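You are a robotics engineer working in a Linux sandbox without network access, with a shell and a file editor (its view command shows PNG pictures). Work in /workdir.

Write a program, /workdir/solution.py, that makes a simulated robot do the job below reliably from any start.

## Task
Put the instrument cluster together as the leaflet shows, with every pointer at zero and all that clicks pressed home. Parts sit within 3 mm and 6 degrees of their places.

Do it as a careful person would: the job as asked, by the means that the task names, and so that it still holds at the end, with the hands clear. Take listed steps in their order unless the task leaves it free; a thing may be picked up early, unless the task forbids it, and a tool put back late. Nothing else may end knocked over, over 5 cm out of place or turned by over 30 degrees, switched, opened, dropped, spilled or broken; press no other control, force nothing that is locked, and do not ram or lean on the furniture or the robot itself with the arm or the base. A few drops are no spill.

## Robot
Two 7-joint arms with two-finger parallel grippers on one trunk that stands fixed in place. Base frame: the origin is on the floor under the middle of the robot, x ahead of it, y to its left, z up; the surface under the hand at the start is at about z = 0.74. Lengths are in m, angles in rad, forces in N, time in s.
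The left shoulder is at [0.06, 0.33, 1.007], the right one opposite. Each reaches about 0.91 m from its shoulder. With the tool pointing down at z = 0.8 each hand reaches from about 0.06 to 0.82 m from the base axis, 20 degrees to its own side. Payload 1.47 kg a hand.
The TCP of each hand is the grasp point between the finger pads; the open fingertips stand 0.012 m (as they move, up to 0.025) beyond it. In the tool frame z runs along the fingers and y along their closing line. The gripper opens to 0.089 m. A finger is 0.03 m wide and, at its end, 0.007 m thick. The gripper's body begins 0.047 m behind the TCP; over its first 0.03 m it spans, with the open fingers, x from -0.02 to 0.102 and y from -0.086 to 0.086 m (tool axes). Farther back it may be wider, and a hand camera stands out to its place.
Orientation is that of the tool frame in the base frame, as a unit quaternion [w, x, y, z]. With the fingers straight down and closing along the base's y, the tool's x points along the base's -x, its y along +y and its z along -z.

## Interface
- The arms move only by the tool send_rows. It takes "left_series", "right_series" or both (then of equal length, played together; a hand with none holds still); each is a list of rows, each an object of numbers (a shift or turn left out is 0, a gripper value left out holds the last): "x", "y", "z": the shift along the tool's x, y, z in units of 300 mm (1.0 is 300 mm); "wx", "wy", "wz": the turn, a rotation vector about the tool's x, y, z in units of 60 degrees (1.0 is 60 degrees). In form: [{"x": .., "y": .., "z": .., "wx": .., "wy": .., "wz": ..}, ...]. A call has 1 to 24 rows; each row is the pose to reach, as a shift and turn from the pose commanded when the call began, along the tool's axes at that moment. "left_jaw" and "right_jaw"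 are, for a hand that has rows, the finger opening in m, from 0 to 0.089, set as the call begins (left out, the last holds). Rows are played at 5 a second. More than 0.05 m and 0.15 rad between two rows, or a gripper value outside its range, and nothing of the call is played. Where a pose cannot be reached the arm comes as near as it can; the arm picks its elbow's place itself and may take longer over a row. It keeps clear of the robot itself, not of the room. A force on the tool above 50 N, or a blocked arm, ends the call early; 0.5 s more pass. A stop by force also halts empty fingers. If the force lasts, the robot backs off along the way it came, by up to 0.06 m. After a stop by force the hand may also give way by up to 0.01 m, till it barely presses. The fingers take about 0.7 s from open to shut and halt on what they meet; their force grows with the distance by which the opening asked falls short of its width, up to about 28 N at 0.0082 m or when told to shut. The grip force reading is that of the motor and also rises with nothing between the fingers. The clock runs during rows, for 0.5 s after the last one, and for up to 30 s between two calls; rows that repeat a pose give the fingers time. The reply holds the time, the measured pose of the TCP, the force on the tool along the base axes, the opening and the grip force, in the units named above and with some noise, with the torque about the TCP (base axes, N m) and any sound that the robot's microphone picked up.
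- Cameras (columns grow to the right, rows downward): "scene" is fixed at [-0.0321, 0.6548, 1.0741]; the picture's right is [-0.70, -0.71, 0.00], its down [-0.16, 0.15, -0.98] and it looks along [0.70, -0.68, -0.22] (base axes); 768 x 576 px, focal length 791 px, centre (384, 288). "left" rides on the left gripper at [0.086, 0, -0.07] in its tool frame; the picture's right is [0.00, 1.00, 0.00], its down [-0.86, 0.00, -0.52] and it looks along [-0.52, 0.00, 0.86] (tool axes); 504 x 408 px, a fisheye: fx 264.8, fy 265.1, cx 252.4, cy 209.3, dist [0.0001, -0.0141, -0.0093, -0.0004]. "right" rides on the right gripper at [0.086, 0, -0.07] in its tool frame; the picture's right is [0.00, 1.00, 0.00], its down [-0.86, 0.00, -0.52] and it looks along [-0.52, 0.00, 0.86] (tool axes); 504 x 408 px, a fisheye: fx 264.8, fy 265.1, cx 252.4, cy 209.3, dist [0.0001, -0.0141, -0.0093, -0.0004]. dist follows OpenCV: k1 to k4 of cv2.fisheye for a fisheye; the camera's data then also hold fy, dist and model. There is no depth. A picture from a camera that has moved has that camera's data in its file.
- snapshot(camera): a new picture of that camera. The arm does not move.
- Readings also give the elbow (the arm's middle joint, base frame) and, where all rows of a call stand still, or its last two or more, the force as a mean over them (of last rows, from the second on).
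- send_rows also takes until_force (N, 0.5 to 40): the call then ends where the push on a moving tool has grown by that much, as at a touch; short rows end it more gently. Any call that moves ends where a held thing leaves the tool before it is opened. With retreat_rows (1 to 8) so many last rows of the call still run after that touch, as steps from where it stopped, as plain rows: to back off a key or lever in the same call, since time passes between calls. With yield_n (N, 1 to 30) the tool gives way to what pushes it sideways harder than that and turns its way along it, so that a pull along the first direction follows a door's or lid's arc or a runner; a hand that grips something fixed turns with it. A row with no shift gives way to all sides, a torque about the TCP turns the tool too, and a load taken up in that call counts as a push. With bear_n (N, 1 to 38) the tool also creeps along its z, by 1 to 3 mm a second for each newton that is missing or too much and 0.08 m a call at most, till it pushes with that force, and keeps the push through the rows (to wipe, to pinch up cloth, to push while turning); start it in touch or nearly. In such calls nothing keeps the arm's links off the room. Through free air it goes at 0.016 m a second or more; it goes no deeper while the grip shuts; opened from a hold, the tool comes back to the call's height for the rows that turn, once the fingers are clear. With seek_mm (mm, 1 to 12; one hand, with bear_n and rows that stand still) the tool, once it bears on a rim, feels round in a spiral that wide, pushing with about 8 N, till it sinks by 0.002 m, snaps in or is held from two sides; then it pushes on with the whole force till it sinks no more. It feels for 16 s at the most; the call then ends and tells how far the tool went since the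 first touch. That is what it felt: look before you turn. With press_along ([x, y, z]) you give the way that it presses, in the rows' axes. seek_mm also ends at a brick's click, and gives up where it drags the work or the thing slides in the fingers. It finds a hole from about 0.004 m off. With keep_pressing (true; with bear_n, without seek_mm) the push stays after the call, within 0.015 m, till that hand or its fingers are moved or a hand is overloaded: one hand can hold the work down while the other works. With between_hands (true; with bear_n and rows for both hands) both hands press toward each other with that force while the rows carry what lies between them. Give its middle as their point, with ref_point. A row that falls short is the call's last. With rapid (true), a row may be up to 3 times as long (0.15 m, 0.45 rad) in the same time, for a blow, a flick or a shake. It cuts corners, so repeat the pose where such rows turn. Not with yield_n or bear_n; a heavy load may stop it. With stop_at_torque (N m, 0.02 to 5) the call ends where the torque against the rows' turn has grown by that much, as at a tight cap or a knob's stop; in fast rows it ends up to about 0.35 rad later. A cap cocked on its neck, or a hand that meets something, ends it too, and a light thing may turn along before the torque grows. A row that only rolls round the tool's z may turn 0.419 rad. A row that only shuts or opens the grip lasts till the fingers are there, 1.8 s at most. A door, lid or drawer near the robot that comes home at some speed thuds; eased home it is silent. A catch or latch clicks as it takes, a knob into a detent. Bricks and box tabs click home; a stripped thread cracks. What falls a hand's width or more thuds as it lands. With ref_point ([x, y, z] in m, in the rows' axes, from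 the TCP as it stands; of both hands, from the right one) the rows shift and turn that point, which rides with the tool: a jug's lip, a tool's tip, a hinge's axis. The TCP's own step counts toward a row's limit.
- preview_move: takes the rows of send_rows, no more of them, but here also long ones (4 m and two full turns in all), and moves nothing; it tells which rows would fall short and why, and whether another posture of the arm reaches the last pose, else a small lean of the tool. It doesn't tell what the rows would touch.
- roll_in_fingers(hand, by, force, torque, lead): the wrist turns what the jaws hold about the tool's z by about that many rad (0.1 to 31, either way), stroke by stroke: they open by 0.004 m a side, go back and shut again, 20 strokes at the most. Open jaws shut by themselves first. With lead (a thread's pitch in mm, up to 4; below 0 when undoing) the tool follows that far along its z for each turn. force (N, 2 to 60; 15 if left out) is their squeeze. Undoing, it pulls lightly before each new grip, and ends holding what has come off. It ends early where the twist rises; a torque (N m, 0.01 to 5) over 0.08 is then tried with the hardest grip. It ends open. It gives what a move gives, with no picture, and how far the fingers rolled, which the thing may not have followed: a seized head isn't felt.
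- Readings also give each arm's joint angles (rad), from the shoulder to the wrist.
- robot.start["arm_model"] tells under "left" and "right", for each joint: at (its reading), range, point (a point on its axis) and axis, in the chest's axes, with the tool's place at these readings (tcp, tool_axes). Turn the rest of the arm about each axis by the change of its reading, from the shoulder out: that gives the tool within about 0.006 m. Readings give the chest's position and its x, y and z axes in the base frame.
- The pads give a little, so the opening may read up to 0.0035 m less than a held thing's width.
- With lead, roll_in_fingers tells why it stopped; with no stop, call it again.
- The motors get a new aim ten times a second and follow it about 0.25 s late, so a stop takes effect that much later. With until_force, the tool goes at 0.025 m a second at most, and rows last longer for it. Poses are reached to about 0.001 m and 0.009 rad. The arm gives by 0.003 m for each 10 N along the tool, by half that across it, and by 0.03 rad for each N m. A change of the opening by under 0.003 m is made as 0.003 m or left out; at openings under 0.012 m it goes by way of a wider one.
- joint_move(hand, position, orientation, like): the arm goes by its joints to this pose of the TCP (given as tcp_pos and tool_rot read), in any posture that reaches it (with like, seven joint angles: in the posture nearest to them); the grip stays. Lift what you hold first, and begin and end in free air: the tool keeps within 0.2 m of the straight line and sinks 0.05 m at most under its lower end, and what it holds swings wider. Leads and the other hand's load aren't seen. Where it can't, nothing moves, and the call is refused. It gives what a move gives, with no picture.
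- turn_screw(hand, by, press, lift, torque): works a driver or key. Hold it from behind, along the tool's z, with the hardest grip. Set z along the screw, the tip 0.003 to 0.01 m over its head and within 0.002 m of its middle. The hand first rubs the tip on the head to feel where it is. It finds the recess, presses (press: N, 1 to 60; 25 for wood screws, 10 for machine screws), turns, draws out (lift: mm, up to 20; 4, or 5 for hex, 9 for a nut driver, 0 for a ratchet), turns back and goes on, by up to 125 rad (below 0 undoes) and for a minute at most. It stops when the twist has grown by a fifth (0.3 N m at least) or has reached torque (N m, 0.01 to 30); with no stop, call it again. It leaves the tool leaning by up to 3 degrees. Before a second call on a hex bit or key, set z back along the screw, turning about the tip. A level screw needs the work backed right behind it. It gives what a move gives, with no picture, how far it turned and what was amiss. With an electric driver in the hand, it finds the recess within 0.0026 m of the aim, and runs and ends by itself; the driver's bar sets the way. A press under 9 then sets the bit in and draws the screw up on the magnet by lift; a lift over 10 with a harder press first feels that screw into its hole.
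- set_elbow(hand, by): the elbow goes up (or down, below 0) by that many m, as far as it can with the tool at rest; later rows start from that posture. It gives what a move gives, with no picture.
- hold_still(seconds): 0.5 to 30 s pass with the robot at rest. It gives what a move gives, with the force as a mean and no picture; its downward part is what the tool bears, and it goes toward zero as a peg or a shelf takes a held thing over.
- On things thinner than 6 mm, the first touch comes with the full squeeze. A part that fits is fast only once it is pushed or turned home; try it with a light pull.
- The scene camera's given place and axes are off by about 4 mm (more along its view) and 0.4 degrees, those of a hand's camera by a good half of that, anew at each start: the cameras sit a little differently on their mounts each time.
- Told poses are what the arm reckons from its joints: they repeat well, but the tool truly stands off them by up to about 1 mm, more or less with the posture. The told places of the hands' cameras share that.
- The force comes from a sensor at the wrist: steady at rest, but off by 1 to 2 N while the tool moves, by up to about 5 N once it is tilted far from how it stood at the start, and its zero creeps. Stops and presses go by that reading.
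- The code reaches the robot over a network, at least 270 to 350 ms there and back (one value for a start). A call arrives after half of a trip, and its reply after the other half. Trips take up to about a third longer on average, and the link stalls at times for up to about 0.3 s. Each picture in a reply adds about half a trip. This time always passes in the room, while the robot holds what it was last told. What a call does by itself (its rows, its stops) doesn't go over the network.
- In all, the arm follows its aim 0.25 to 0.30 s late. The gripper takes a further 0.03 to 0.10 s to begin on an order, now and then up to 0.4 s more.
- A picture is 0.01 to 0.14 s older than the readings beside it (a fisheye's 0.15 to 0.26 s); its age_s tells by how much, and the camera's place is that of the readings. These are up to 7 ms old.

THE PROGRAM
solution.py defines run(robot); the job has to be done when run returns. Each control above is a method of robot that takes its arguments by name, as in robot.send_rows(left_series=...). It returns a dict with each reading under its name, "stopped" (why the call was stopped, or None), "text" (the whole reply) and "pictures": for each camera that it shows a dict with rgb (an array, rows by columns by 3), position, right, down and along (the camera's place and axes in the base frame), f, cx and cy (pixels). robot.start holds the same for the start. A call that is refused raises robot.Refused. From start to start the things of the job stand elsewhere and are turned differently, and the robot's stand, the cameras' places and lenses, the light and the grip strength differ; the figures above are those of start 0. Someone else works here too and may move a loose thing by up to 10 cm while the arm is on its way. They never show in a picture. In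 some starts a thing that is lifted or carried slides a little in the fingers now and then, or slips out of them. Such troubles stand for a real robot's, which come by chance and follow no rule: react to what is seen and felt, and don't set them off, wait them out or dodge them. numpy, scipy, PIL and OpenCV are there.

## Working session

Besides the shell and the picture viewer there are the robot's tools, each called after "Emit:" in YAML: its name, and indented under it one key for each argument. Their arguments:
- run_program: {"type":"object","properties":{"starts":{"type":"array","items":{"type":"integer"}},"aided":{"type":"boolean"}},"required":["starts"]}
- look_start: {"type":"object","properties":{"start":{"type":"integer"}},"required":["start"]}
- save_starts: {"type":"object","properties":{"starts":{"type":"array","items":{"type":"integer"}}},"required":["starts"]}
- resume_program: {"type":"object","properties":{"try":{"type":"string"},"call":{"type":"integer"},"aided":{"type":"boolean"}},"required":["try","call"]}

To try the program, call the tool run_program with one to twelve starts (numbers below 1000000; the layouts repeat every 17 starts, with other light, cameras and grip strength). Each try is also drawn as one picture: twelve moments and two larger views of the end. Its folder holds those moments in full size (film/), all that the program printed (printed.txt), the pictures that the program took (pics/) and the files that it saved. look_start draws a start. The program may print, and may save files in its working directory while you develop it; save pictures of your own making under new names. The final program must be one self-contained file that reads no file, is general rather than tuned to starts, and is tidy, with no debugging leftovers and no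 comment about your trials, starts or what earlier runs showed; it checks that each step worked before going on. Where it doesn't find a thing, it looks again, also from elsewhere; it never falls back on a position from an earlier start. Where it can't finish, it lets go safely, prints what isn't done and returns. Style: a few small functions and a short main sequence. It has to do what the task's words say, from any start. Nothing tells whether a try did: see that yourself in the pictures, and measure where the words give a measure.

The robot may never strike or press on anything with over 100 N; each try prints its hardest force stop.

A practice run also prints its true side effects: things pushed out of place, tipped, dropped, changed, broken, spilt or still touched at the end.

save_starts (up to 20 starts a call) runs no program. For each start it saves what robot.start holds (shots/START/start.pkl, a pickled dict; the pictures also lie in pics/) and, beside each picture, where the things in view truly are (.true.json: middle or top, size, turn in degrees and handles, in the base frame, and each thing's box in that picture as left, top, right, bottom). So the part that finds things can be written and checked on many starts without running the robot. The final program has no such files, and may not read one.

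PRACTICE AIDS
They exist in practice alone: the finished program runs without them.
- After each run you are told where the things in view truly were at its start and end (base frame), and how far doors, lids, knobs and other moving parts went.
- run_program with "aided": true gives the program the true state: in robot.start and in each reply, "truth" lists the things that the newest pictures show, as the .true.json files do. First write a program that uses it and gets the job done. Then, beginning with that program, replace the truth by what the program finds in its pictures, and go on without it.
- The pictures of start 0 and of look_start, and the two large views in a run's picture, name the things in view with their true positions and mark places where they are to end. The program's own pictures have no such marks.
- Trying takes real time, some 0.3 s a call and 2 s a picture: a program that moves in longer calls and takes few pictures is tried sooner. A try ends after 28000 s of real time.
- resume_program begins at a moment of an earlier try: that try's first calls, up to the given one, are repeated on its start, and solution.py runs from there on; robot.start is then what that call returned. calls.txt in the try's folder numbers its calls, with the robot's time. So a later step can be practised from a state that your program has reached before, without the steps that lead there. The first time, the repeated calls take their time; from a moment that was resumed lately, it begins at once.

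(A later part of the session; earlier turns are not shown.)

```bash
cd /workdir; cat src/20_vision.py
```

```text
# ---------------------------------------------------------------- pictures

class View:
    """A picture of a hand's camera, with the pose of the tool that took it."""

    def __init__(self, picture, hand):
        self.hand, self.width, self.maps = hand, hand.width, {}
        self.rgb = picture['rgb'].astype(np.float32)
        self.focal = np.array([picture['f'], picture['fy']])
        self.centre = np.array([picture['cx'], picture['cy']])
        self.dist = np.array([*picture['dist'][::-1], 1.0])
        axes = Rotation.from_matrix(np.array([picture[k] for k in ('right', 'down', 'along')]).T)
        self.tool = pose(picture['position'], axes.as_matrix()) @ inv(CAMERA)
        self.gripper = gripper_shape(self.width, grow=1.2)
        red, green, blue = np.log(cv2.GaussianBlur(self.rgb, (0, 0), 0.6) + 3).transpose(2, 0, 1)
        self.tint = np.dstack([red - green, blue - green, green])

    @property
    def camera(self):
        return self.tool @ self.hand.mount

    def project(self, points):
        """Pixels of points given in the camera's frame."""
        r = np.linalg.norm(points[..., :2], axis=-1) + 1e-12
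        angle = np.arctan2(r, points[..., 2])
        return self.centre + self.focal * points[..., :2] * (angle * np.polyval(self.dist, angle ** 2) / r)[..., None]

    def shows(self, points, others=()):
        """Which points of the camera's frame are in the picture and hidden by neither the gripper nor other things."""
        pixels, size = self.project(points), np.array(self.rgb.shape[1::-1])
        seen = ((pixels > 3) & (pixels < size - 4)).all(-1) & (unit(points)[..., 2] > 0.53)
        seen &= ~self.gripper.hides(self.hand.mount[:3, 3], apply(self.hand.mount, points), 0.0)
        for other in others:
            into = inv(other.pose) @ self.camera
            rays, centre = unit(points), apply(inv(into), other.shape.middle)
            near = seen & (np.linalg.norm(np.cross(rays, centre), axis=-1) < other.shape.radius)
            seen[near] = ~other.shape.hides(into[:3, 3], apply(into, points[near]))
        return seen

    def closeness(self, point, others=()):
        """How well a point of the base frame is seen: zero if it is not."""
        point = apply(inv(self.camera), [point])
        return (self.shows(point, others) * point[:, 2] / (point ** 2).sum())[0]

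    def white(self):
        """The tint of white in this camera, from the blue of the kit boards."""
        tints, blue = self.tint.reshape(-1, 3), np.array(BLUE[:2])
        for tolerance in (0.25, 0.15, 0.08, 0.05, 0.05):
            near = tints[(np.abs(tints[:, :2] - blue) < tolerance).all(1) & (tints[:, 2] > 3.3)]
            if len(near) < 1500:
                return None
            blue = np.median(near[:, :2], 0)
        return np.median(near, 0) - (*BLUE[:2], -0.48)

    def likeness(self, colour, pixels):
        """How like a colour the picture is at these pixels, from 0 to 1."""
        if colour not in self.maps:
            u, v, light = (self.tint - self.hand.white).transpose(2, 0, 1)
            off = ((u - colour[0]) ** 2 + (v - colour[1]) ** 2) / colour[2] ** 2
            within = np.clip(0.5 + 4 * np.minimum(light - colour[3], colour[4] - light), 0, 1)
            self.maps[colour] = (within / (1 + off ** 2)).astype(np.float32)
        return sample(self.maps[colour], pixels)

    def find_edges(self, T, edges, reach):
        """For each edge sample the strongest step in colour across it: pixel, normal and weight."""
        points = apply(T, edges[:, :3])
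        pixels = self.project(points)
        along = unit(self.project(points + 1e-4 * edges[:, 3:6] @ T[:3, :3].T) - pixels)
        normal = along[:, ::-1] * (1, -1)
        offsets = np.arange(-reach - 1, reach + 1.01, 0.25)
        across = pixels[:, None] + offsets[:, None] * normal[:, None]
        profile = sum(sample(self.rgb, across + k * along[:, None], cv2.INTER_CUBIC) for k in (-1, 0, 1)) / 3
        step, offsets = profile[:, 6:] - profile[:, :-6], offsets[3:-3]
        strength = np.where(edges[:, 6:] == 0, np.linalg.norm(step, axis=2), edges[:, 6:] * step.sum(2) / 1.7)
        before, here, after = strength[:, :-2], strength[:, 1:-1], strength[:, 2:]
        peaks = np.where((here >= before) & (here > after), here, 0) / (1 + (offsets[1:-1] / reach) ** 2)
        best = np.arange(len(edges)), peaks.argmax(1)
        a, b, c = before[best], here[best], after[best]
        offset = offsets[1:-1][best[1]] + 0.25 * np.clip((a - c) / (2 * (a - 2 * b + c) - 1e-6), -1, 1)
        return pixels + offset[:, None] * normal, normal, np.clip((peaks[best] - 5) / 20, 0, 1)


def sample(image, pixels, how=cv2.INTER_LINEAR):
    return cv2.remap(image, pixels.astype(np.float32), None, how)


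# ---------------------------------------------------------------- finding parts

@lru_cache(None)
def template(shape, rest):
    """A resting shape seen from above: its pose over the ground, pixel size, height, and its colours' masks by yaw."""
    T = pose(-apply(shape.rests[rest], shape.middle) * (1, 1, 0)) @ shape.rests[rest]
    pixel = float(np.clip(shape.radius / MM / 14, 1.2, 3.5))
    count = int(shape.radius / MM / pixel) + 5
    steps = (np.arange(3 * (2 * count + 1)) - 3 * count - 1) * pixel / 3
    eye = apply(inv(T), (0, 0, 20.0))
    depth, paint = shape.cast(eye, unit(apply(inv(T), grid(steps, steps)) - eye))
    masks, turned = {}, {}
    for colour in shape.keys:
        inner = (paint == shape.colours.index(colour)).astype(np.float32)
        if inner.sum() > 100:
            outer = cv2.dilate(inner, cv2.getStructuringElement(cv2.MORPH_ELLIPSE, (21, 21))) - inner
            masks[colour] = 9 * cv2.resize(inner / inner.sum() - outer / outer.sum(), (2 * count + 1,) * 2,
                                           interpolation=cv2.INTER_AREA)
    for yaw in range(0, 360, 3 if shape.big else 15):
        about = cv2.getRotationMatrix2D((count, count), -yaw, 1)
        new = np.array([cv2.warpAffine(mask, about, mask.shape) for mask in masks.values()])
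        if all(np.abs(new - old).sum() > 0.13 * np.abs(new).sum() for old in turned.values()):
            turned[yaw] = new
    return T, pixel, 20 - np.median(depth[paint >= 0]), list(masks), turned


def sightings(view, shape, ground, centre, reach, others=()):
    """Score, pose and the point seen, for the places within reach mm that look like a shape resting at this height."""
    for rest in range(len(shape.rests)):
        T, pixel, height, colours, turned = template(shape, rest)
        steps = np.arange(-reach, reach, pixel)
        plane = grid(steps, steps) + (*centre[:2], ground + height)
        points = apply(inv(view.camera), plane)
        seen, pixels = view.shows(points, others), view.project(points)
        layers = [np.where(seen, view.likeness(colour, pixels), np.float32(0.3)) for colour in colours]
        scores = [np.prod([cv2.filter2D(layer, -1, mask).clip(0) for layer, mask in zip(layers, masks)], 0)
                  for masks in turned.values()]
        best, yaws = np.max(scores, 0) ** (1 / len(colours)), np.array(list(turned))[np.argmax(scores, 0)]
        for _ in range(6):
            row, column = np.unravel_index(best.argmax(), best.shape)
            if best[row, column] > 0.2:
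                place = pose((*plane[row, column, :2], ground)) @ turn(z=yaws[row, column]) @ T
                yield float(best[row, column]), place, plane[row, column]
            cv2.circle(best, (int(column), int(row)), int(shape.radius / MM / pixel), -1, -1)


def fit_edges(pairs, place, spread, reaches):
    """Finds the parameters x for which the marks of shapes best match pictures.

    pairs holds (view, shape, other things in the way); place(x) gives each shape's pose in
    its camera, and spread how far each parameter is expected to be from zero.
    Returns x and the share of the edges that were found where they belong.
    """
    spread = np.asarray(spread, float)
    x, share = np.zeros(len(spread)), 0.0
    for reach in reaches:
        found = []
        for k, ((view, shape, others), T) in enumerate(zip(pairs, place(x))):
            edges = shape.edges(inv(T)[:3, 3])
            if others is not None:
                edges = edges[~shape.hides(inv(T)[:3, 3], edges[:, :3]) & view.shows(apply(T, edges[:, :3]), others)]
            if len(edges) > 8:
                found.append((k, view, edges[:, :3], *view.find_edges(T, edges, reach)))
        if not found:
            return x, 0.0

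        def misses(x):
            poses = place(x)
            return np.concatenate([((view.project(apply(poses[k], points)) - pixels) * normal).sum(1)
                                   for k, view, points, pixels, normal, _ in found])
        clear = np.concatenate([f[-1] for f in found])
        miss, change = misses(x), np.zeros(len(x))
        slopes = np.stack([(misses(x + 0.01 * e) - miss) / 0.01 for e in np.eye(len(x))], 1)
        for scale in (0.6, 0.4, 0.25, 0.2, 0.2):
            weight = 4 * clear / (1 + ((miss + slopes @ change) / (scale * reach)) ** 2) ** 2
            change = -np.linalg.solve(slopes.T * weight @ slopes + np.diag(spread ** -2),
                                      slopes.T * weight @ miss + x / spread ** 2)
        x = x + change
        share = np.mean((clear > 0.15) & (np.abs(miss + slopes @ change) < 0.7))
    return x, share


def nudge(x):
    return shift(*x[:3]) @ turn(*x[3:6])


FIXED = 1e-3
FLAT = (5, 5, 2, FIXED, FIXED, 4)
FREE = (5, 5, 5, 3, 3, 4)
WIDE, NARROW = (7, 5, 3.5, 2.5, 1.5, 1.5), (3, 2, 1.5, 1.5)


def locate(views, shape, guess, spread=FLAT, reaches=WIDE, others=()):
    """A part's pose near a guess, by its edges, and how well it matches; spread is along and about its axes."""
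    cameras = [inv(view.camera) @ guess for view in views]
    x, share = fit_edges([(view, shape, others) for view in views],
                         lambda x: [C @ nudge(x) for C in cameras], spread, reaches)
    return guess @ nudge(x), share


def resemblance(views, shape, T, others=()):
    """How well the pictures show each colour of a shape where it belongs, from 0 to 1."""
    steps, found = np.linspace(-1, 1, 80) * shape.radius / MM, [[] for _ in shape.colours]
    for view in views:
        C = inv(view.camera) @ T
        centre = apply(C, shape.middle)
        across = unit(np.cross(centre, (0.4, 1, 0)))
        rays = unit(apply(pose(centre, np.transpose([across, np.cross(unit(centre), across), unit(centre)])),
                          grid(steps, steps)))
        depth, paint = shape.cast(inv(C)[:3, 3], rays @ C[:3, :3])
        points = rays * np.minimum(depth, 1.0)[..., None]
        seen, pixels = view.shows(points, others), view.project(points)
        for k, colour in enumerate(shape.colours):
            found[k] += view.likeness(colour, pixels)[seen & (paint == k)].tolist()
    return np.mean([(sum(values) + 3) / (len(values) + 10) for values in found])


def along_axes(spread, T):
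    """A spread given along the axes of one frame, along those of the frame T in it."""
    return np.sqrt(np.reshape(spread, (2, 3)) ** 2 @ T[:3, :3] ** 2).ravel()


def settle(views, shape, guess, others=()):
    """The pose of a resting part near a rough guess, turned the way that matches best, and how well it does."""
    spread = (6, 6, 2, shape.tips, shape.tips, 4) if shape.big else (3, 3, 1.5, shape.tips, shape.tips, 10)
    fits = [locate(views, shape, T, along_axes(spread, T), (10, *WIDE) if shape.big else WIDE, others)
            for T in (guess @ flip for flip in shape.flips) if T[2, 2] > -0.5]
    return max(((T, (share + resemblance(views, shape, T, others)) / 2) for T, share in fits), key=lambda fit: fit[1])


def calibrate(hand, views, housing, circuit):
    """Finds how the camera sits on its hand from its own fingers and the level housing and circuit board."""
    pairs = [(view, shape, others) for view in views
             for shape, others in ((gripper_shape(view.width), None), (HOUSING, ()), (CIRCUIT, ()))]
    start = hand.mount

    def place(x):
        mount = inv(start @ nudge(x))
        parts = [T @ shift(*p[:3]) @ turn(z=p[3]) for T, p in ((housing, x[6:10]), (circuit, x[10:14]))]
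        return [mount @ T for view in views for T in (np.eye(4), *(inv(view.tool) @ part for part in parts))]
    x, share = fit_edges(pairs, place, [3, 3, 5, 0.4, 0.4, 0.4] + [6, 6, 6, 3] * 2, (14, 10) + WIDE)
    hand.mount = start @ nudge(x)
    return x, share
```

```bash
cd /workdir; cat src/30_hand.py src/40_bench.py
```

```text
# ---------------------------------------------------------------- arms

CRUISE = 0.9


class Arm:
    """Forward and inverse kinematics from the robot's own arm model."""

    def __init__(self, start, side):
        model = start['arm_model'][side]
        self.chest = pose(start['chest position'], np.array(start['chest axes']).T)
        self.zero, self.limits = np.array(model['at']), np.array(model['range']).T
        self.points, self.axes = np.array(model['point']), unit(np.array(model['axis']))
        self.tool = pose(model['tcp'], Rotation.from_matrix(np.array(model['tool_axes']).T).as_matrix())
        self.shoulder = apply(self.chest, self.points[0])
        self.sense = 1 if side == 'left' else -1

    def forward(self, q):
        """The tool's pose and its Jacobian."""
        T, points, axes = self.chest, [], []
        for point, axis, angle in zip(self.points, self.axes, q - self.zero):
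            points.append(apply(T, point))
            axes.append(T[:3, :3] @ axis)
            joint = spin(axis * angle)
            joint[:3, 3] = point - joint[:3, :3] @ point
            T = T @ joint
        T = T @ self.tool
        return T, np.vstack([np.cross(axes, T[:3, 3] - points).T, np.transpose(axes)])

    def spare(self, T):
        """How much reach is left at this pose, in m."""
        to_shoulder = self.shoulder - apply(T, (0, 0, -0.247))
        along = to_shoulder @ T[:3, 2]
        return 0.648 - np.hypot(along, np.sqrt(max(to_shoulder @ to_shoulder - along ** 2, 0)) - 0.076)

    def posture(self, T):
        """Joint angles for a pose with the elbow up and clear of the joint limits, or None."""
        way = apply(T, (0, 0, -0.247)) - self.shoulder
        azimuth = np.arctan2(way[1], way[0])
        roll = (self.sense * (np.arctan2(-T[1, 0], -T[0, 0]) - azimuth)) % (2 * np.pi) - np.pi
        low, high = self.limits[0] + 0.25, self.limits[1] - 0.25
        for last in (roll, -roll, 0.0):
            q = np.array([-self.sense * azimuth, 0.4, 0.0, 1.9, 0.0, 0.9, np.clip(last, low[6], high[6])])
            for step in range(40):
                now, jacobian = self.forward(q)
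                error = np.r_[T[:3, 3] - now[:3, 3], 0.3 * rotvec(T @ inv(now))]
                jacobian[3:] *= 0.3
                wish = np.where((q < low) | (q > high), 0.1, [0, 0, 1e-2, 0, 0, 0, 0]) * (step < 30)
                goal = np.clip(q * [1, 1, 0, 1, 1, 1, 1], low, high)
                change = np.linalg.solve(jacobian.T @ jacobian + np.diag(wish ** 2 + 2e-4),
                                         jacobian.T @ error + wish ** 2 * (goal - q))
                q = q + change * min(1, 0.4 / (np.abs(change).max() + 1e-9))
            if np.linalg.norm(error) < 1e-3 and (q > low - 0.12).all() and (q < high + 0.12).all():
                return q
        return None


class Hand:
    """One arm with its gripper and camera; load is the part that it holds, and grip the tool's pose on that part."""

    def __init__(self, robot, side):
        self.robot, self.side, self.arm = robot, side, Arm(robot.start, side)
        self.mount, self.white, self.snaps = CAMERA, None, 0
        self.load, self.grip, self.held = None, None, 0.0
        self.note(robot.start)
        self.aim = self.pose

    def note(self, reply):
        """Takes over the readings of a reply."""
        w, x, y, z = reply[self.side + '_tool_rot']
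        self.pose = pose(reply[self.side + '_tcp_pos'], Rotation.from_quat([x, y, z, w]).as_matrix())
        self.force = np.array(reply[self.side + '_ft_force'])
        self.joints = np.array(reply[self.side + '_joint angles'])
        self.width = reply[self.side + '_grip_width'] / MM
        self.snaps += (reply.get('heard') or '').count('snap')
        if self.load:
            self.load.pose = self.pose @ inv(self.grip)

    def rows(self, path):
        steps = [inv(self.aim) @ T for T in path]
        return [dict(zip(('x', 'y', 'z', 'wx', 'wy', 'wz'),
                         np.r_[step[:3, 3] / 0.3, rotvec(step) / (np.pi / 3)].tolist())) for step in steps]

    def path(self, goals, step):
        path = [self.aim]
        for goal in goals:
            start, (distance, angle) = path[-1], apart(path[-1], goal)
            count = max(1, int(np.ceil(max(distance / step, angle / 8))))
            path += [blend(start, goal, (k + 1) / count) for k in range(count)]
        return path[1:]

    def arrive(self, reply, goal, straight=True):
        """Keeps track of the commanded pose and the load after a move; tells whether the goal was reached."""
        self.note(reply)
        cut = bool(reply['stopped']) or 'out of reach' in reply['text']
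        if cut and straight and 'out of reach' not in reply['text']:
            way = goal[:3, 3] - self.aim[:3, 3]
            done = (self.pose[:3, 3] - self.aim[:3, 3]) @ way / (way @ way + 1e-9)
            self.aim = blend(self.aim, goal, np.clip(done, 0, 1))
        else:
            self.aim = self.pose if cut else goal
        if self.load and self.width < self.held - 3:
            name, self.load = self.load.shape.name, None
            raise Trouble(f'the {name} left the fingers')
        return not cut

    def move(self, *goals, jaw=None, step=40.0, rest=1, **options):
        """Goes straight through poses, by step mm a row, and rests at the last for some rows."""
        path = self.path(goals, step) + [goals[-1]] * rest
        if jaw is not None:
            options[self.side + '_jaw'] = float(np.clip(jaw * MM, 0, 0.089))
        for first in range(0, len(path), 24):
            rows = path[first:first + 24]
            reply = self.robot.send_rows(**{self.side + '_series': self.rows(rows)}, **options)
            if not self.arrive(reply, rows[-1], len(goals) == 1):
                return False
        return True

    def within_reach(self, T):
        """The pose, drawn toward the shoulder as far as is needed."""
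        inward = unit((self.arm.shoulder - T[:3, 3]) * (1, 1, 0))
        return pose(inward * 1.1 * max(0.0, 0.012 - self.arm.spare(T))) @ T

    def raised(self, T):
        return self.within_reach(pose((0, 0, max(0.0, CRUISE - T[2, 3]))) @ T)

    def go(self, goal, jaw=None):
        """Goes through free air: up, across and down, and by the joints where the wrist has to turn far."""
        distance, angle = apart(self.aim, goal)
        way = [self.raised(self.aim), self.raised(goal)] if distance > 100 or angle > 25 else []
        posture = self.arm.posture(way[-1] if way else goal)
        if posture is None:
            raise Trouble('a pose is out of reach')
        if np.abs(posture - self.joints)[4:].max() < 1.3 and self.move(*way, goal, jaw=jaw):
            return
        if self.aim[2, 3] < CRUISE - MM:
            self.move(self.raised(self.aim), rest=0)
        over = self.raised(goal)
        x, y, z, w = Rotation.from_matrix(over[:3, :3]).as_quat()
        self.arrive(self.robot.joint_move(hand=self.side, position=over[:3, 3].tolist(), orientation=[w, x, y, z],
                                          like=posture.tolist()), over, False)
        if not self.move(goal, jaw=jaw):
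            raise Trouble('the arm did not get through')

    def lower(self, goal, start, end=0.0, force=2.0):
        """Comes along the tool's z from start mm before a pose to end mm beyond it, or to a touch.

        It makes up for the joints' lag on the way, and returns how far beyond the pose it got.
        """
        lag = np.zeros(2)
        for z, step in ((-start - 3, 5), (-start, 3), (end, 2)):
            if not self.move(goal @ shift(*lag, z), step=step, until_force=force if z == end else 4):
                break
            lag -= (inv(goal) @ self.pose)[:2, 3] / MM
        return (inv(goal) @ self.pose)[2, 3] / MM

    def press(self, force):
        """Pushes down, and a little toward the shoulder, since the arm gives way outward."""
        way = 0.4 * unit((self.arm.shoulder - self.aim[:3, 3]) * (1, 1, 0)) - (0, 0, 1)
        start, height = self.aim, self.pose[2, 3]
        self.move(pose(way * (force + 3) * MM) @ start, step=1.7, rest=0, until_force=force)
        self.move(pose((0, 0, self.pose[2, 3] - height)) @ start, step=5)

    def take(self, part, grip, width):
        """Shuts the fingers on a part and checks that they hold it; they centre it, but leave it as deep as it was."""
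        x, _, z = (inv(part.pose @ grip) @ self.pose)[:3, 3] / MM
        self.move(self.aim, jaw=0)
        if abs(self.width - width) > 1 + 0.1 * width:
            raise Trouble(f'the fingers missed the {part.shape.name}')
        self.load, self.grip, self.held = part, grip @ shift(x, 0, z), self.width

    def release(self, back, wider=5.0):
        self.load = None
        self.move(self.aim, jaw=self.width + wider)
        self.move(self.within_reach(self.aim @ shift(z=-back)), step=15)

    def look(self):
        reply = self.robot.snapshot(camera=self.side)
        self.snaps += (reply.get('heard') or '').count('snap')
        return View(reply['pictures'][self.side], self)

    def measure_load(self, view, spread):
        """Corrects the grip from a picture; the spread is given along the tool's axes."""
        T, share = locate([view], self.load.shape, view.tool @ inv(self.grip), along_axes(spread, inv(self.grip)))
        note('in hand', self.load.shape.name, share, inv(view.tool) @ T @ self.grip)
        self.load.pose, self.grip = T, inv(T) @ view.tool

    def lookout(self, x, y, z):
        """A pose from which the camera at this point looks down, the gripper being on the robot's side of it."""
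        return self.within_reach(hand_at((x, y, z), 180, -20) @ shift(-86, 0, 70))


# ---------------------------------------------------------------- the bench

Plan = namedtuple('Plan', 'hand grip width opening cost')
KIT = {CIRCUIT: 1, DIAL: 1, HOOD: 1, LENS: 1, LAMP: 4, LONG: 2, SHORT: 2, BUTTON: 1, DISPLAY: 1}


class Bench:
    """The two hands and what is known of the things before them."""

    def __init__(self, robot):
        self.left, self.right = self.hands = Hand(robot, 'left'), Hand(robot, 'right')
        self.fixed, self.loose, self.views, self.level = [], [], [], 0.748

    def things(self, *but):
        return [part for part in self.fixed + self.loose if part not in but]

    def fitted(self, shape):
        return [part for part in self.fixed if part.shape is shape]

    def fix(self, part):
        self.loose.remove(part)
        self.fixed.append(part)

    def use(self, hand):
        """Parks the other hand at its side."""
        other = self.right if hand is self.left else self.left
        if other.arm.sense * other.aim[1, 3] < 0.44 or other.aim[2, 3] < CRUISE - MM:
            other.go(other.lookout(0.45, 0.5 * other.arm.sense, 1.04))
        return hand

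    def drop(self, points, things):
        """The points moved up or down to the surface of the table or of the things on it."""
        centre = points.reshape(-1, 3).mean(0)
        reach, eye = np.linalg.norm((points - centre)[..., :2], axis=-1).max(), np.array([*centre[:2], 50.0])
        heights, rays = np.full(points.shape[:-1], self.level - 8 * MM), unit(points - eye)
        for part in things:
            if np.linalg.norm((part.middle - centre)[:2]) < reach + part.shape.radius:
                depth = part.shape.cast(apply(inv(part.pose), eye), rays @ part.pose[:3, :3])[0]
                heights = np.maximum(heights, eye[2] + depth * rays[..., 2])
        return np.concatenate([points[..., :2], heights[..., None]], -1)

    def candidates(self, view, shape, others, area):
        """Score and rough pose of what looks like a shape, on the kit board and table or in an area (centre, mm)."""
        eye = view.camera[:3, 3]
        centre, reach = area or ([*(eye + 0.2 * view.camera[:3, 2])[:2], self.level], 400 if shape.big else 240)
        for score, T, point in sightings(view, shape, centre[2], centre, reach, others):
            if not (area or shape.big):
                under = (T[:3, 3] if tilt(T) < 30 else point) + grid(*[np.array([-2.0, 0, 2])] * 2)
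                rise = np.median(self.drop(under, self.fitted(BOARD))[..., 2]) - self.level
                T = pose((point - eye) / (point - eye)[2] * rise) @ T
            yield score * min(1.0, 0.8 + 0.05 * view.closeness(point)), Part(shape, T)

    def search(self, views, shape, but=None, area=None):
        """The parts of this shape that the pictures show and that are not known yet, best first."""
        others, tried, found, parts = self.things(but), [], [], []
        known = [part for part in others if not (part.shape.big or shape.big)]
        for score, rough in sorted((item for view in views for item in self.candidates(view, shape, others, area)),
                                   key=lambda item: -item[0]):
            if len(tried) < 12 and not any(rough.overlaps(part, 0.4) and rough.upright == part.upright for part in tried):
                tried.append(rough)
                nearest = sorted(views, key=lambda view: -view.closeness(rough.middle, others))[:3]
                T, quality = settle(nearest, shape, rough.pose, others)
                found.append((np.sqrt(score * quality), Part(shape, T)))
        for merit, part in sorted(found, key=lambda item: -item[0]):
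            if merit > 0.44 and not any(part.overlaps(other, 0.8) for other in parts + known):
                note('found', shape.name, merit, part.pose)
                parts.append(part)
        return parts

    def survey(self, thorough):
        """Looks over the bench and lists the loose parts anew; if thorough, from more places and on the plates too."""
        x, y, _ = self.fitted(HOUSING)[0].middle
        places = {self.right: [(0.45, -0.4), (0.68, -0.4)],
                  self.left: [(x + i, y + j) for i, j in ((-0.03, 0.36), (0.1, 0.36), (0.23, 0.36), (0.2, 0.11), (-0.03, 0.11))]}
        if thorough:
            places[self.right] += [(x + 0.2, y - 0.12), (x + 0.03, y - 0.05), (x - 0.08, y - 0.12)]
            places[self.left] += [(x + 0.04, y + 0.02), (x - 0.1, y + 0.25), (x + 0.05, y + 0.5)]
        self.views, self.loose = [], []
        for hand, points in places.items():
            self.use(hand)
            for point in points:
                hand.go(hand.lookout(*point, 0.99 if hand is self.left else 1.04), jaw=89)
                self.views.append(hand.look())
        if not self.fitted(LEAFLET):
            self.find_leaflet()
        for shape, count in KIT.items():
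            plates = [(part.pose[:3, 3], 150) for part in self.things() if part.shape in (CIRCUIT, DIAL)]
            for area in [None] + plates * thorough:
                missing = count - sum(part.shape is shape for part in self.things())
                self.loose += self.search(self.views, shape, area=area)[:missing] if missing else []

    def find_leaflet(self):
        housing = self.fitted(HOUSING)[0].pose
        feet = [(score, T) for view in self.views
                for score, T, _ in sightings(view, FOOT, self.level, apply(housing, (0, 0.3, 0)), 400)
                if (inv(housing) @ T)[1, 3] > 0.22 and abs(heading(inv(housing) @ T)) < 45]
        if feet:
            self.fixed.append(Part(LEAFLET, max(feet, key=lambda foot: foot[0])[1] @ turn(x=-35)))

    def inspect(self, views, part):
        """Measures a loose part anew, and finds it again if it has been moved."""
        T, quality = settle(views, part.shape, part.pose, self.things(part))
        note('inspect', part.shape.name, quality, T)
        if quality < 0.52:
            found = self.search(views, part.shape, part)
            if not found:
                raise Trouble(f'the {part.shape.name} is no longer there')
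            T = found[0].pose
        part.pose = T

    def best(self, part, plans, place=None):
        """The plan that is in reach at the part and at its place, keeps the gripper clear and costs least, or None."""
        steps = np.arange(-140, 140, 1.5)
        points = self.drop(apply(part.pose, plans[0].grip[:3, 3]) + grid(steps, steps), self.things(part)).reshape(-1, 3)
        points = points[points[:, 2] > apply(part.pose, part.shape.hull)[:, 2].min() + 0.8 * MM]
        ranked = []
        for plan in plans:
            goals = [T @ plan.grip for T in (part.pose, place) if T is not None]
            if min(plan.hand.arm.spare(shift(z=z) @ goal) for goal in goals for z in (0, 25)) > 0.008:
                gap = gripper_shape(plan.opening).gap(apply(inv(goals[0]), points))
                if gap > 1.2:
                    ranked.append((plan.cost + 10 / min(gap, 8), plan, goals, gap))
        for _, plan, goals, gap in sorted(ranked, key=lambda item: item[0]):
            if all(plan.hand.arm.posture(goal @ shift(y=y)) is not None for goal in goals for y in (-40, 40)
                   if plan.hand.arm.spare(goal @ shift(y=y)) > 0.008):
                note('plan', plan.hand.side, gap, goals[0])
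                return plan
        return None

    def room(self, part, size):
        """Points on bare, flat ground with room for a rectangle of this size (mm along x and y)."""
        steps = np.arange(-500, 500, 5.0)
        points = self.drop(self.fitted(BOARD)[0].middle + grid(steps, steps), self.things(part))
        bare = np.zeros(points.shape[:2], bool)
        for view in self.views:
            near = apply(inv(view.camera), points)
            bare |= view.shows(near) & (sum(view.likeness(colour, view.project(near)) for colour in (BLUE, MINT)) > 0.3)
        footprint = np.ones((size[1] // 5, size[0] // 5), np.uint8)
        return points[sum(cv2.erode((bare & (np.abs(points[..., 2] - height) < MM)).astype(np.uint8), footprint)
                          for height in (self.level, self.level - 8 * MM)) > 0]
```

```bash
cd /workdir; cat src/50_handling.py
```

```text
# ---------------------------------------------------------------- handling parts

ROUGH = 50


def grips(hands, width, frame, depth, yaws, leans=(0,), offsets=(0,), cost=0.0, play=7.0):
    """Plans for pinching a part at the origin of a level frame on it; a leaning finger holds it near its low corner."""
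    return [Plan(hand, frame @ pinch(width, depth, yaw, offset, lean), width, width + play,
                 cost + 2 * rank + 0.3 * abs(lean) + 0.1 * abs(offset))
            for rank, hand in enumerate(hands) for yaw in yaws for lean in leans
            for offset in (offsets if lean == 0 else [np.sign(lean) * 10])]


def pick(bench, part, plans_for, place=None):
    """Looks at a part from near by, takes it by the best of the plans and lifts it; returns the hand and the plan."""
    for _ in range(6):
        plan = bench.best(part, plans_for(bench, part), place)
        if plan is None:
            raise Blocked(f'the {part.shape.name} cannot be reached')
        hand, before, views = bench.use(plan.hand), part.pose, []
        for side in (-40, 40):
            hand.go(hand.within_reach(shift(z=72) @ before @ plan.grip @ shift(y=side)), jaw=plan.opening)
            views.append(hand.look())
        bench.inspect(views, part)
        again = bench.best(part, plans_for(bench, part), place)
        if again is None or again.hand is not hand or apart(before @ plan.grip, part.pose @ again.grip)[1] > 45:
            continue
        plan, before = again, part.pose
        hand.go(hand.within_reach(before @ plan.grip @ shift(z=-28)), jaw=plan.opening)
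        view = hand.look()
        if not still_there(bench, view, part):
            continue
        if hand.lower(part.pose @ plan.grip, 14, force=4) < -2:
            hand.move(hand.within_reach(hand.aim @ shift(z=-40)))
            raise Trouble(f'the fingers met something at the {part.shape.name}')
        hand.take(part, plan.grip, plan.width)
        hand.move(hand.within_reach(shift(z=20) @ hand.aim), step=8, rest=0)
        return hand, plan
    raise Trouble(f'the {part.shape.name} does not keep its place')


def still_there(bench, view, part):
    """Checks a part's pose in a last picture and corrects it a little."""
    spread = along_axes((1, 1, 0.2, FIXED, FIXED, 2), part.pose)
    T, share = locate([view], part.shape, part.pose, spread, WIDE, bench.things(part))
    quality = (share + resemblance([view], part.shape, T, bench.things(part))) / 2
    note('still', part.shape.name, quality, inv(part.pose) @ T)
    if quality > 0.42 and apart(T, part.pose)[0] < 3:
        part.pose = T
        return True
    return False


def set_down(bench, hand):
    """Lays the load on a free spot, turned so that it is easy to take again."""
    part, housing = hand.load, bench.fitted(HOUSING)[0]
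    spots = bench.room(part, (130, 285) if part.shape.big else (90, 90))
    wish = housing.middle + (0.0, 0.3 * hand.arm.sense, 0.0)
    axis = part.pose[:3, 1 if part.shape.big else 2]
    for spot in spots[np.argsort(np.linalg.norm(spots - wish, axis=1))][::7][:40]:
        for direction in (0, 180) if part.shape.big else (-45, 0, -90, 45, 90):
            T = turn(z=direction - np.degrees(np.arctan2(axis[1], axis[0]))) @ part.pose
            hull = apply(T, part.shape.hull)
            goal = pose(spot - [*apply(T, part.shape.middle)[:2], hull[:, 2].min()]) @ T @ hand.grip
            if hand.arm.spare(goal) > 0.03 and hand.arm.posture(goal) is not None:
                hand.go(shift(z=12) @ goal)
                hand.move(shift(z=-5) @ goal, step=2.5, until_force=2)
                hand.release(50, 8)
                return
    raise Trouble(f'there is no room for the {part.shape.name}')


def lying_frame(part):
    """A level frame on a part that lies on its side, with the part's top toward -y."""
    return turn(z=180 * (part.pose[2, 1] < 0)) @ turn(x=-90)


def lamp_grips(bench, part):
    """A lying lamp is taken by its plug, ready for the other hand; where that fails, anyhow, to lay it elsewhere."""
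    if part.upright:
        return grips(bench.hands, 11.5, shift(z=6), 4.5, range(0, 360, 15), (0, -10, -20))
    flat, leans = lying_frame(part), (0, -15, 15, -25, 25, -35, 35)
    body = shift(z=4.7) @ flat
    return (grips([bench.left], 6.5, flat, 4.0, [90], offsets=[16.8], play=9)
            + grips(bench.hands, 11.5, body, 4.3, (90, 270), leans, (0, -10, 10), ROUGH)
            + grips(bench.hands, 11.5, body, 4.3, (65, 115, 245, 295), leans, (0, -9, 9), ROUGH + 4, 10)
            + grips(bench.hands, 18.5, body, 4.3, (0, 180), leans, (0, -10, 10), ROUGH + 6))


def display_grips(bench, part):
    """A lying display is taken by the lower part of its ends, ready for the other hand."""
    if part.upright:
        return display_top_grips(bench.hands, part)
    flat, leans = lying_frame(part), (0, -15, 15, -25, 25)
    return (grips([bench.left], 34, flat, 5.5, [90], offsets=[9.5])
            + grips(bench.hands, 34, shift(z=7.5) @ flat, 2, (90, 270), leans, (0, -10, 10), ROUGH)
            + grips(bench.hands, 19.5, shift(z=5.25) @ flat, 3, (0, 180), leans, (0, -12, 12), ROUGH + 4))


def display_top_grips(hands, part):
    """The fingers stand a little to the rear, clear of the housing's wall."""
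    return grips(hands, 34, shift(0, 5, 12), 4.5, (90, 270))


def hand_over(bench, part):
    """Passes a part from the left hand, which holds its foot, to the right one, which takes it from above."""
    left, right = bench.hands
    meeting = bench.fitted(HOUSING)[0].middle * (1, 1, 0) + (0.03, 0.165, bench.level + 0.1)
    left.go(hand_at(meeting, 90, -60) @ pose(-inv(left.grip)[:3, 3]))
    plans = display_top_grips([right], part) if part.shape is DISPLAY else grips([right], 11.5, shift(z=6), 4.5, (90, 270))
    plan, views = min(plans, key=lambda plan: (part.pose @ plan.grip)[1, 0]), []
    for side in (-35, 35):
        right.go(part.pose @ plan.grip @ shift(0, side, -42), jaw=plan.opening)
        views.append(right.look())
    holder = [Part(gripper_shape(left.width), left.pose)]
    T, share = locate(views, part.shape, part.pose, (2, 2, 2, *[part.shape.tips] * 3), WIDE, holder)
    note('hand-over', part.shape.name, share, inv(part.pose) @ T)
    if part.shape is DISPLAY and resemblance(views, DISPLAY, T @ turn(z=180), holder) > resemblance(views, DISPLAY, T, holder):
        T = T @ turn(z=180)
        plan = min(plans, key=lambda plan: (T @ plan.grip)[1, 0])
    left.load, part.pose = None, T
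    right.move(T @ plan.grip @ shift(z=-24))
    if right.lower(T @ plan.grip, 8, force=3) < -3:
        raise Trouble('the hands did not meet')
    right.take(part, plan.grip, plan.width)
    left.release(60, 9)
    return bench.use(right)


def take_upright(bench, shape, plans_for, place):
    """Takes a lamp or the display so that it hangs upright in a hand."""
    part = find(bench, shape)
    for _ in range(4):
        hand, plan = pick(bench, part, plans_for, place if part.upright else None)
        if part.upright:
            return hand
        if plan.cost < ROUGH:
            return hand_over(bench, part)
        set_down(bench, hand)
    raise Trouble(f'the {shape.name} could not be stood up')


def feel_in(hand, home, rim, view):
    """Sets the load on its hole or pin; it stands rim mm over its place while it misses.

    A touch beside the hole tells how deep the load is in the fingers, which the picture leaves open.
    """
    snaps = hand.snaps
    error = hand.lower(home @ shift(z=rim) @ hand.grip @ shift(y=4), 3, 4, 1.5)
    sight = apply(inv(view.camera) @ view.tool @ inv(hand.grip), hand.load.shape.middle) @ hand.mount[:3, :3].T
    note('touch', hand.load.shape.name, error, hand.pose)
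    hand.grip = hand.grip @ shift(*(sight / sight[2] * error))
    for radius, count in ((0, 1), (0.9, 6), (1.8, 10)):
        for angle in np.arange(count) * 2 * np.pi / count:
            if hand.snaps > snaps:
                return
            hand.move(hand.aim @ shift(z=-6), step=6, rest=0)
            goal = home @ shift(radius * np.cos(angle), radius * np.sin(angle), rim) @ hand.grip
            sunk = hand.lower(goal, 2, rim + 3)
            note('sunk', radius, sunk, inv(goal) @ hand.pose)
            if sunk > 1.4:
                return
    raise Trouble(f'the {hand.load.shape.name} did not go in')


def press_top(hand, top, opening, snaps):
    """Presses with the fingertips on a tool pose that just touches a part, until the part clicks."""
    hand.go(top @ shift(z=-12), jaw=opening)
    error = hand.lower(top, 3, 6)
    note('top', '', error, top)
    for force in (22, 32):
        if hand.snaps == snaps:
            hand.press(force)
    hand.move(hand.aim @ shift(z=-40))
    if hand.snaps == snaps:
        raise Trouble('there was no click')


def tips_on(tool, point, opening):
    """The tool pose that is turned like this one and has its fingertips on a point."""
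    return pose(point, tool[:3, :3]) @ shift(z=-tip_length(opening))


def remeasure(bench, views, part, spread=(2, 2, 1, FIXED, FIXED, 1), hidden_by=()):
    """Measures a part of the cluster as the hand that is to work on it sees it."""
    others = [other for other in bench.fixed if other is not part and other.shape is not BOARD] + list(hidden_by)
    T, share = locate(views, part.shape, part.pose, spread, WIDE, others)
    note('remeasure', part.shape.name, share, inv(part.pose) @ T)
    if share < 0.35:
        raise Trouble(f'the {part.shape.name} is not where it was')
    part.pose = T
    return T


def find(bench, shape):
    """A loose part of this shape; looks again and from elsewhere, and at last under the dial plate."""
    for stage in range(4):
        parts = [part for part in bench.loose if part.shape is shape]
        if parts:
            return parts[0]
        if stage == 2:
            shift_dial(bench)
        if stage < 3:
            bench.survey(thorough=stage > 0)
    raise Trouble(f'no {shape.name} is to be seen')


def dial_grips(bench, part):
    return grips(bench.hands, 28, shift(0, 36, 6), 4, (90, 270), (0, -10, 10, -20, 20), (0, -5, 5), play=12)


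def shift_dial(bench):
    for part in [part for part in bench.loose if part.shape is DIAL]:
        set_down(bench, pick(bench, part, dial_grips)[0])
```

```bash
cd /workdir; cat src/60_steps.py
```

```text
# ---------------------------------------------------------------- the steps

def get_ready(bench):
    """Finds the housing and the circuit board, and with them how each camera sits on its hand."""
    left = bench.use(bench.left)
    for x, y in ((0.62, 0.0), (0.5, 0.15), (0.72, 0.15), (0.52, -0.1)):
        left.go(left.lookout(x, y, 1.04), jaw=89)
        view = left.look()
        left.white = view.white()
        found = [bench.search([view], shape)[:1] for shape in (HOUSING, CIRCUIT) if left.white is not None]
        if found and all(found):
            break
    else:
        raise Trouble('the housing and the circuit board are not to be seen')
    (housing,), (circuit,) = found
    housing.pose = level(housing.pose) @ turn(z=180 * (housing.pose[0, 1] < 0))
    x, y, _ = housing.middle
    for hand in bench.hands:
        views = []
        for T in (hand.lookout(x + 0.1, y, 0.99), hand_at((x + 0.057, y + 0.02 * hand.arm.sense, 0.9), 70 * hand.arm.sense)):
            bench.use(hand).go(T, jaw=89)
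            views.append(hand.look())
        hand.white = views[0].white()
        share = calibrate(hand, views, housing.pose, level(circuit.pose))[1]
        note('calibrated', hand.side, share, inv(CAMERA) @ hand.mount)
        if hand.white is None or share < 0.5:
            raise Trouble('the cameras could not be checked')
        housing.pose = locate(views, HOUSING, housing.pose)[0]
    bench.fixed, bench.loose = [housing, Part(BOARD, housing.pose)], [circuit]
    bench.level = housing.pose[2, 3] - 30 * MM


def lay_in(bench, shape, plans_for, base, height):
    """Lays a big part on its place, height mm over the part that carries it, and checks how it lies."""
    part, housing = find(bench, shape), bench.fitted(HOUSING)[0]
    hand, _ = pick(bench, part, plans_for, base.pose @ shift(z=height))
    hand.move(hand.raised(hand.aim))
    hand.measure_load(hand.look(), (3, 1, 2, 1, 3, 1))
    hand.go(base.pose @ shift(z=height + 48) @ hand.grip)
    view = hand.look()
    hand.measure_load(view, (3, 1, 2, 1, 3, 1))
    if base is housing:
        remeasure(bench, [view], housing, hidden_by=[part])
    home = base.pose @ shift(z=height)
    sunk = hand.lower(home @ hand.grip, {CIRCUIT: 23, DIAL: 34, HOOD: 8}[shape], 5, 3)
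    note('laid', shape.name, sunk, inv(home) @ part.pose)
    if sunk < -2.5:
        raise Trouble(f'the {shape.name} did not go down')
    hand.release(60, 8)
    part.pose, share = locate([hand.look()], shape, home, (2, 2, 2, 1, 1, 1), WIDE, bench.fixed[:1] * (shape is not HOOD))
    note('lies', shape.name, share, inv(home) @ part.pose)
    if share < 0.4 or apart(home, part.pose)[0] > 2.5 or apart(home, part.pose)[1] > 1.2:
        raise Trouble(f'the {shape.name} does not lie right')
    part.pose = level(part.pose)
    bench.fix(part)


def circuit_grips(bench, part):
    return [plan for x, y in SPINDLES[:2]
            for plan in grips(bench.hands[::-1], 29, shift(x, y, 5), 3.8, (90, 270), (0, -8, 8, -14, 14), play=12)]


def fit_circuit(bench):
    lay_in(bench, CIRCUIT, circuit_grips, bench.fitted(HOUSING)[0], -20.5)


def plug_in(bench, shape, plans_for, place, yaws, top):
    """Puts a lamp or the display into the circuit board and clicks it home."""
    circuit = bench.fitted(CIRCUIT)[0]
    hand = take_upright(bench, shape, plans_for, circuit.pose @ shift(*place))
    part = hand.load
    part.pose = circuit.pose @ shift(*place)
    plan = bench.best(part, [Plan(hand, turn(z=yaw) @ hand.grip, 0, hand.width + 8, 0) for yaw in yaws])
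    if plan is None:
        raise Trouble(f'there is no way in for the {shape.name}')
    hand.grip, snaps = plan.grip, hand.snaps
    hand.go(circuit.pose @ shift(*place, 42) @ hand.grip)
    view = hand.look()
    hand.measure_load(view, (1.5, 0.3, 0.5, FIXED, shape.tips, FIXED))
    home = remeasure(bench, [view], circuit, hidden_by=[part]) @ shift(*place)
    feel_in(hand, home, 4.5, view)
    hand.press(19)
    note('pressed', shape.name, hand.snaps - snaps, inv(home) @ part.pose)
    hand.release(25)
    part.pose = home
    if hand.snaps == snaps:
        press_top(hand, tips_on(hand.aim, apply(home, (0, 0, top * MM)), 7), 7, snaps)
    bench.fix(part)


def fit_display(bench):
    plug_in(bench, DISPLAY, display_grips, SLOT, [0], 15)


def fit_lamp(bench):
    plug_in(bench, LAMP, lamp_grips, SOCKETS[len(bench.fitted(LAMP))], range(0, 360, 10), 9)


def fit_dial(bench):
    """The left hand, which is to fit the pointers, measures the circuit board while it is still in sight."""
    circuit, left, views = bench.fitted(CIRCUIT)[0], bench.use(bench.left), []
    for x in (-50, 50):
        left.go(left.within_reach(circuit.pose @ shift(x, 0, 80) @ hand_at((0, 0, 0), 270)), jaw=89)
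        views.append(left.look())
    remeasure(bench, views, circuit)
    lay_in(bench, DIAL, dial_grips, circuit, 19.2)


def pointer_grips(bench, part):
    return grips([bench.left], part.shape.solids[0].r / MM * 2, shift(z=-4), 3, (0, 180), (0, -8, 8))


def fit_pointer(bench):
    """Sets a pointer on its spindle at zero, checks the needle, and clicks it home from above."""
    count = len(bench.fitted(LONG) + bench.fitted(SHORT))
    part = find(bench, LONG if count < 2 else SHORT)
    home = bench.fitted(CIRCUIT)[0].pose @ shift(*SPINDLES[count], 30.5) @ turn(z=ZERO)
    hand, plan = pick(bench, part, pointer_grips, home)
    snaps = hand.snaps
    hand.go(home @ shift(z=35) @ hand.grip)
    view = hand.look()
    hand.measure_load(view, (1.5, 0.3, 0.5, FIXED, FIXED, 6))
    feel_in(hand, home, 3.5, view)
    for _ in range(4):
        hand.release(22)
        part.pose, share = locate([hand.look()], part.shape, home @ shift(z=1), (1, 1, 0.5, FIXED, FIXED, 8))
        note('needle', part.shape.name, share, inv(home) @ part.pose)
        if abs(heading(inv(home) @ part.pose)) < 2.5 or hand.snaps > snaps:
            break
        hand.lower(part.pose @ plan.grip, 8, force=4)
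        hand.take(part, plan.grip, plan.width)
        hand.move(hand.aim @ turn(z=heading(inv(home) @ part.pose)))
    else:
        raise Trouble('the pointer does not stay at zero')
    press_top(hand, tips_on(hand.aim, home[:3, 3], 0), 0, snaps)
    hand.move(hand.aim, jaw=30)
    part.pose, share = locate([hand.look()], part.shape, home, (1, 1, 0.5, FIXED, FIXED, 8))
    note('needle', part.shape.name, share, inv(home) @ part.pose)
    bench.fix(part)


def hood_grips(bench, part):
    """The hood is the same both ways round; it is taken by the wall that is to be in front."""
    part.pose = part.pose @ turn(z=180 * (part.pose[0, 1] < 0))
    return [plan for x in (0, -25, 25) for plan in
            grips(bench.hands[::-1], 7, shift(x, -51.5, -6), 6, (0, 180), (0, -10, 10), cost=abs(x) / 5, play=14)]


def fit_hood(bench):
    lay_in(bench, HOOD, hood_grips, bench.fitted(HOUSING)[0], 18.2)


def move_both(bench, goals, step, **options):
    """Moves both hands together; tells whether they got there."""
    count = max(len(hand.path([goal], step)) for hand, goal in zip(bench.hands, goals))
    for first in range(0, count + 1, 24):
        paths = [[blend(start, goal, min(1, (k + 1) / count)) for k in range(count + 1)][first:first + 24]
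                 for start, goal in zip(starts if first else (starts := [hand.aim for hand in bench.hands]), goals)]
        reply = bench.left.robot.send_rows(**{hand.side + '_series': hand.rows(path)
                                              for hand, path in zip(bench.hands, paths)}, **options)
        if not all([hand.arrive(reply, path[-1]) for hand, path in zip(bench.hands, paths)]):
            return False
    return True


def lens_holds(bench, places):
    """Tool poses on the lens: the left fingers cradle its front left corner, the shut right ones bear on its end."""
    left = [shift(-134, -58, -4) @ turn(z=45) @ shift(10) @ turn(y=-lean) @ DOWN @ turn(z=180)
            @ shift(-15, 0, 0.9 - tip_length(20)) for lean in (30, 38, 46)]
    right = [shift(141.3, 0, -3) @ pinch(0, 4.5, yaw, 0, lean) for yaw, lean in ((270, 0), (90, 0), (270, -8), (270, -14))]
    holds = [next((hold for hold in holds if all(hand.arm.spare(T @ hold) > 0.006 and hand.arm.posture(T @ hold) is not None
                                                 for T in places)), None) for hand, holds in zip(bench.hands, (left, right))]
    if any(hold is None for hold in holds):
        raise Trouble('the lens is out of reach')
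    return holds


def squeeze_lens(bench, lens, home):
    """Takes the lens, which is wider than the fingers open, between both hands; returns their aims on it."""
    (left, right), views = bench.hands, []
    bench.use(right)
    for x in (10, 90):
        right.go(right.within_reach(lens.pose @ shift(x, 20, 75) @ hand_at((0, 0, 0), 270)), jaw=89)
        views.append(right.look())
    bench.inspect(views, lens)
    holds = lens_holds(bench, [lens.pose, shift(z=70) @ lens.pose, home])
    right.go(lens.pose @ shift(6, 0, 30) @ holds[1], jaw=0)
    left.go(lens.pose @ shift(-5, -5, 30) @ holds[0], jaw=20)
    if not still_there(bench, right.look(), lens):
        raise Trouble('the lens has been moved')
    if not move_both(bench, [lens.pose @ shift(-4, -4) @ holds[0], lens.pose @ shift(6) @ holds[1]], 5, until_force=4):
        raise Trouble('the fingers met something at the lens')
    way = unit(np.array([268.0, 58, 0]))
    for depth in np.arange(0, 8, 1.0):
        move_both(bench, [lens.pose @ shift(*(sign * depth * way)) @ hold for sign, hold in zip((1, -1), holds)], 2)
        force = (right.force - left.force) @ lens.pose[:3, :3] @ way / 2
        note('squeeze', depth, force, lens.pose)
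        if force > 3:
            return [inv(lens.pose) @ hand.aim for hand in bench.hands]
    raise Trouble('the lens gives way')


def fit_lens(bench):
    lens, hood, right = find(bench, LENS), bench.fitted(HOOD)[0], bench.right
    home = hood.pose @ shift(z=2)
    aims = squeeze_lens(bench, lens, home)
    lifted, hold = pose((0, 0, home[2, 3] + 45 * MM - lens.pose[2, 3])) @ lens.pose, inv(lens.pose) @ right.pose
    for T, step in ((shift(z=15) @ lens.pose, 3), (lifted, 10), (home @ shift(z=45), 20), (home @ shift(z=26), 10)):
        move_both(bench, [T @ aim for aim in aims], step)
        note('carry', '', (right.force - bench.left.force)[1] / 2, inv(T) @ right.pose @ inv(hold))
    view = right.look()
    seen, share = locate([view], LENS, view.tool @ inv(hold), (3, 3, 0.3, FIXED, FIXED, 2))
    note('lens', 'over', share, inv(home) @ seen)
    aims = [inv(pose((*seen[:2, 3], T[2, 3])) @ turn(z=heading(seen))) @ hand.aim for hand in bench.hands]
    move_both(bench, [home @ shift(z=18) @ aim for aim in aims], 3)
    move_both(bench, [home @ shift(z=-2) @ aim for aim in aims], 2, until_force=2.5)
    note('lens', 'down', 0, inv(home) @ right.pose @ inv(hold))
    move_both(bench, [shift(-6, 8) @ bench.left.aim, shift(0, -8) @ right.aim], 3)
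    move_both(bench, [shift(z=60) @ hand.aim for hand in bench.hands], 20)
    lens.pose, snaps = home @ shift(z=2.5), bench.use(right).snaps
    press_top(right, tips_on(home @ hand_at((0, 0, 0), 270), lens.pose[:3, 3], 0), 0, snaps)
    note('lens', 'snaps', right.snaps - snaps, home)
    lens.pose = home
    bench.fix(lens)


def button_grips(bench, part):
    return grips(bench.hands, 11, shift(z=-5), 3, range(0, 360, 20), (0, -12, -24), (0, -8, 8))


def fit_button(bench):
    part = find(bench, BUTTON)
    home = bench.fitted(CIRCUIT)[0].pose @ shift(*STEM, 55.5)
    hand, _ = pick(bench, part, button_grips)
    part.pose = home
    plan = bench.best(part, [Plan(hand, turn(z=yaw) @ hand.grip, 0, 20, abs(yaw) / 90) for yaw in range(-180, 180, 20)])
    if plan is None:
        raise Trouble('the stem is out of reach')
    hand.grip, snaps = plan.grip, hand.snaps
    hand.go(home @ shift(z=35) @ hand.grip)
    view = hand.look()
    hand.measure_load(view, (1.5, 0.3, 0.5, FIXED, FIXED, FIXED))
    feel_in(hand, home, 7.5, view)
    if hand.snaps == snaps:
        hand.press(15)
    hand.release(25)
    if hand.snaps == snaps:
        press_top(hand, tips_on(hand.aim, home[:3, 3], 0), 0, snaps)
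    bench.fix(part)


def let_go(bench):
    """Lays down what the hands hold, and parks them."""
    for hand in bench.hands:
        if hand.load:
            hand.move(hand.raised(hand.aim))
            set_down(bench, bench.use(hand))
    for hand in bench.hands:
        hand.move(hand.raised(hand.aim))
    for hand in bench.hands:
        bench.use(hand)
    bench.loose = []


STEPS = [('camera check', get_ready), ('circuit board', fit_circuit), ('display', fit_display),
         *[('lamp', fit_lamp)] * 4, ('dial plate', fit_dial), *[('pointer', fit_pointer)] * 4,
         ('hood', fit_hood), ('lens', fit_lens), ('button', fit_button)]


def run(robot):
    bench = Bench(robot)
    for number, (name, step) in enumerate(STEPS):
        for _ in range(4):
            try:
                step(bench)
                break
            except (Trouble, robot.Refused) as trouble:
                print(f'{name}: {trouble}')
                let_go(bench)
        else:
            print('Not done:', ', '.join(name for name, _ in STEPS[number:]))
            return
    let_go(bench)
    print('The cluster is put together.')
```

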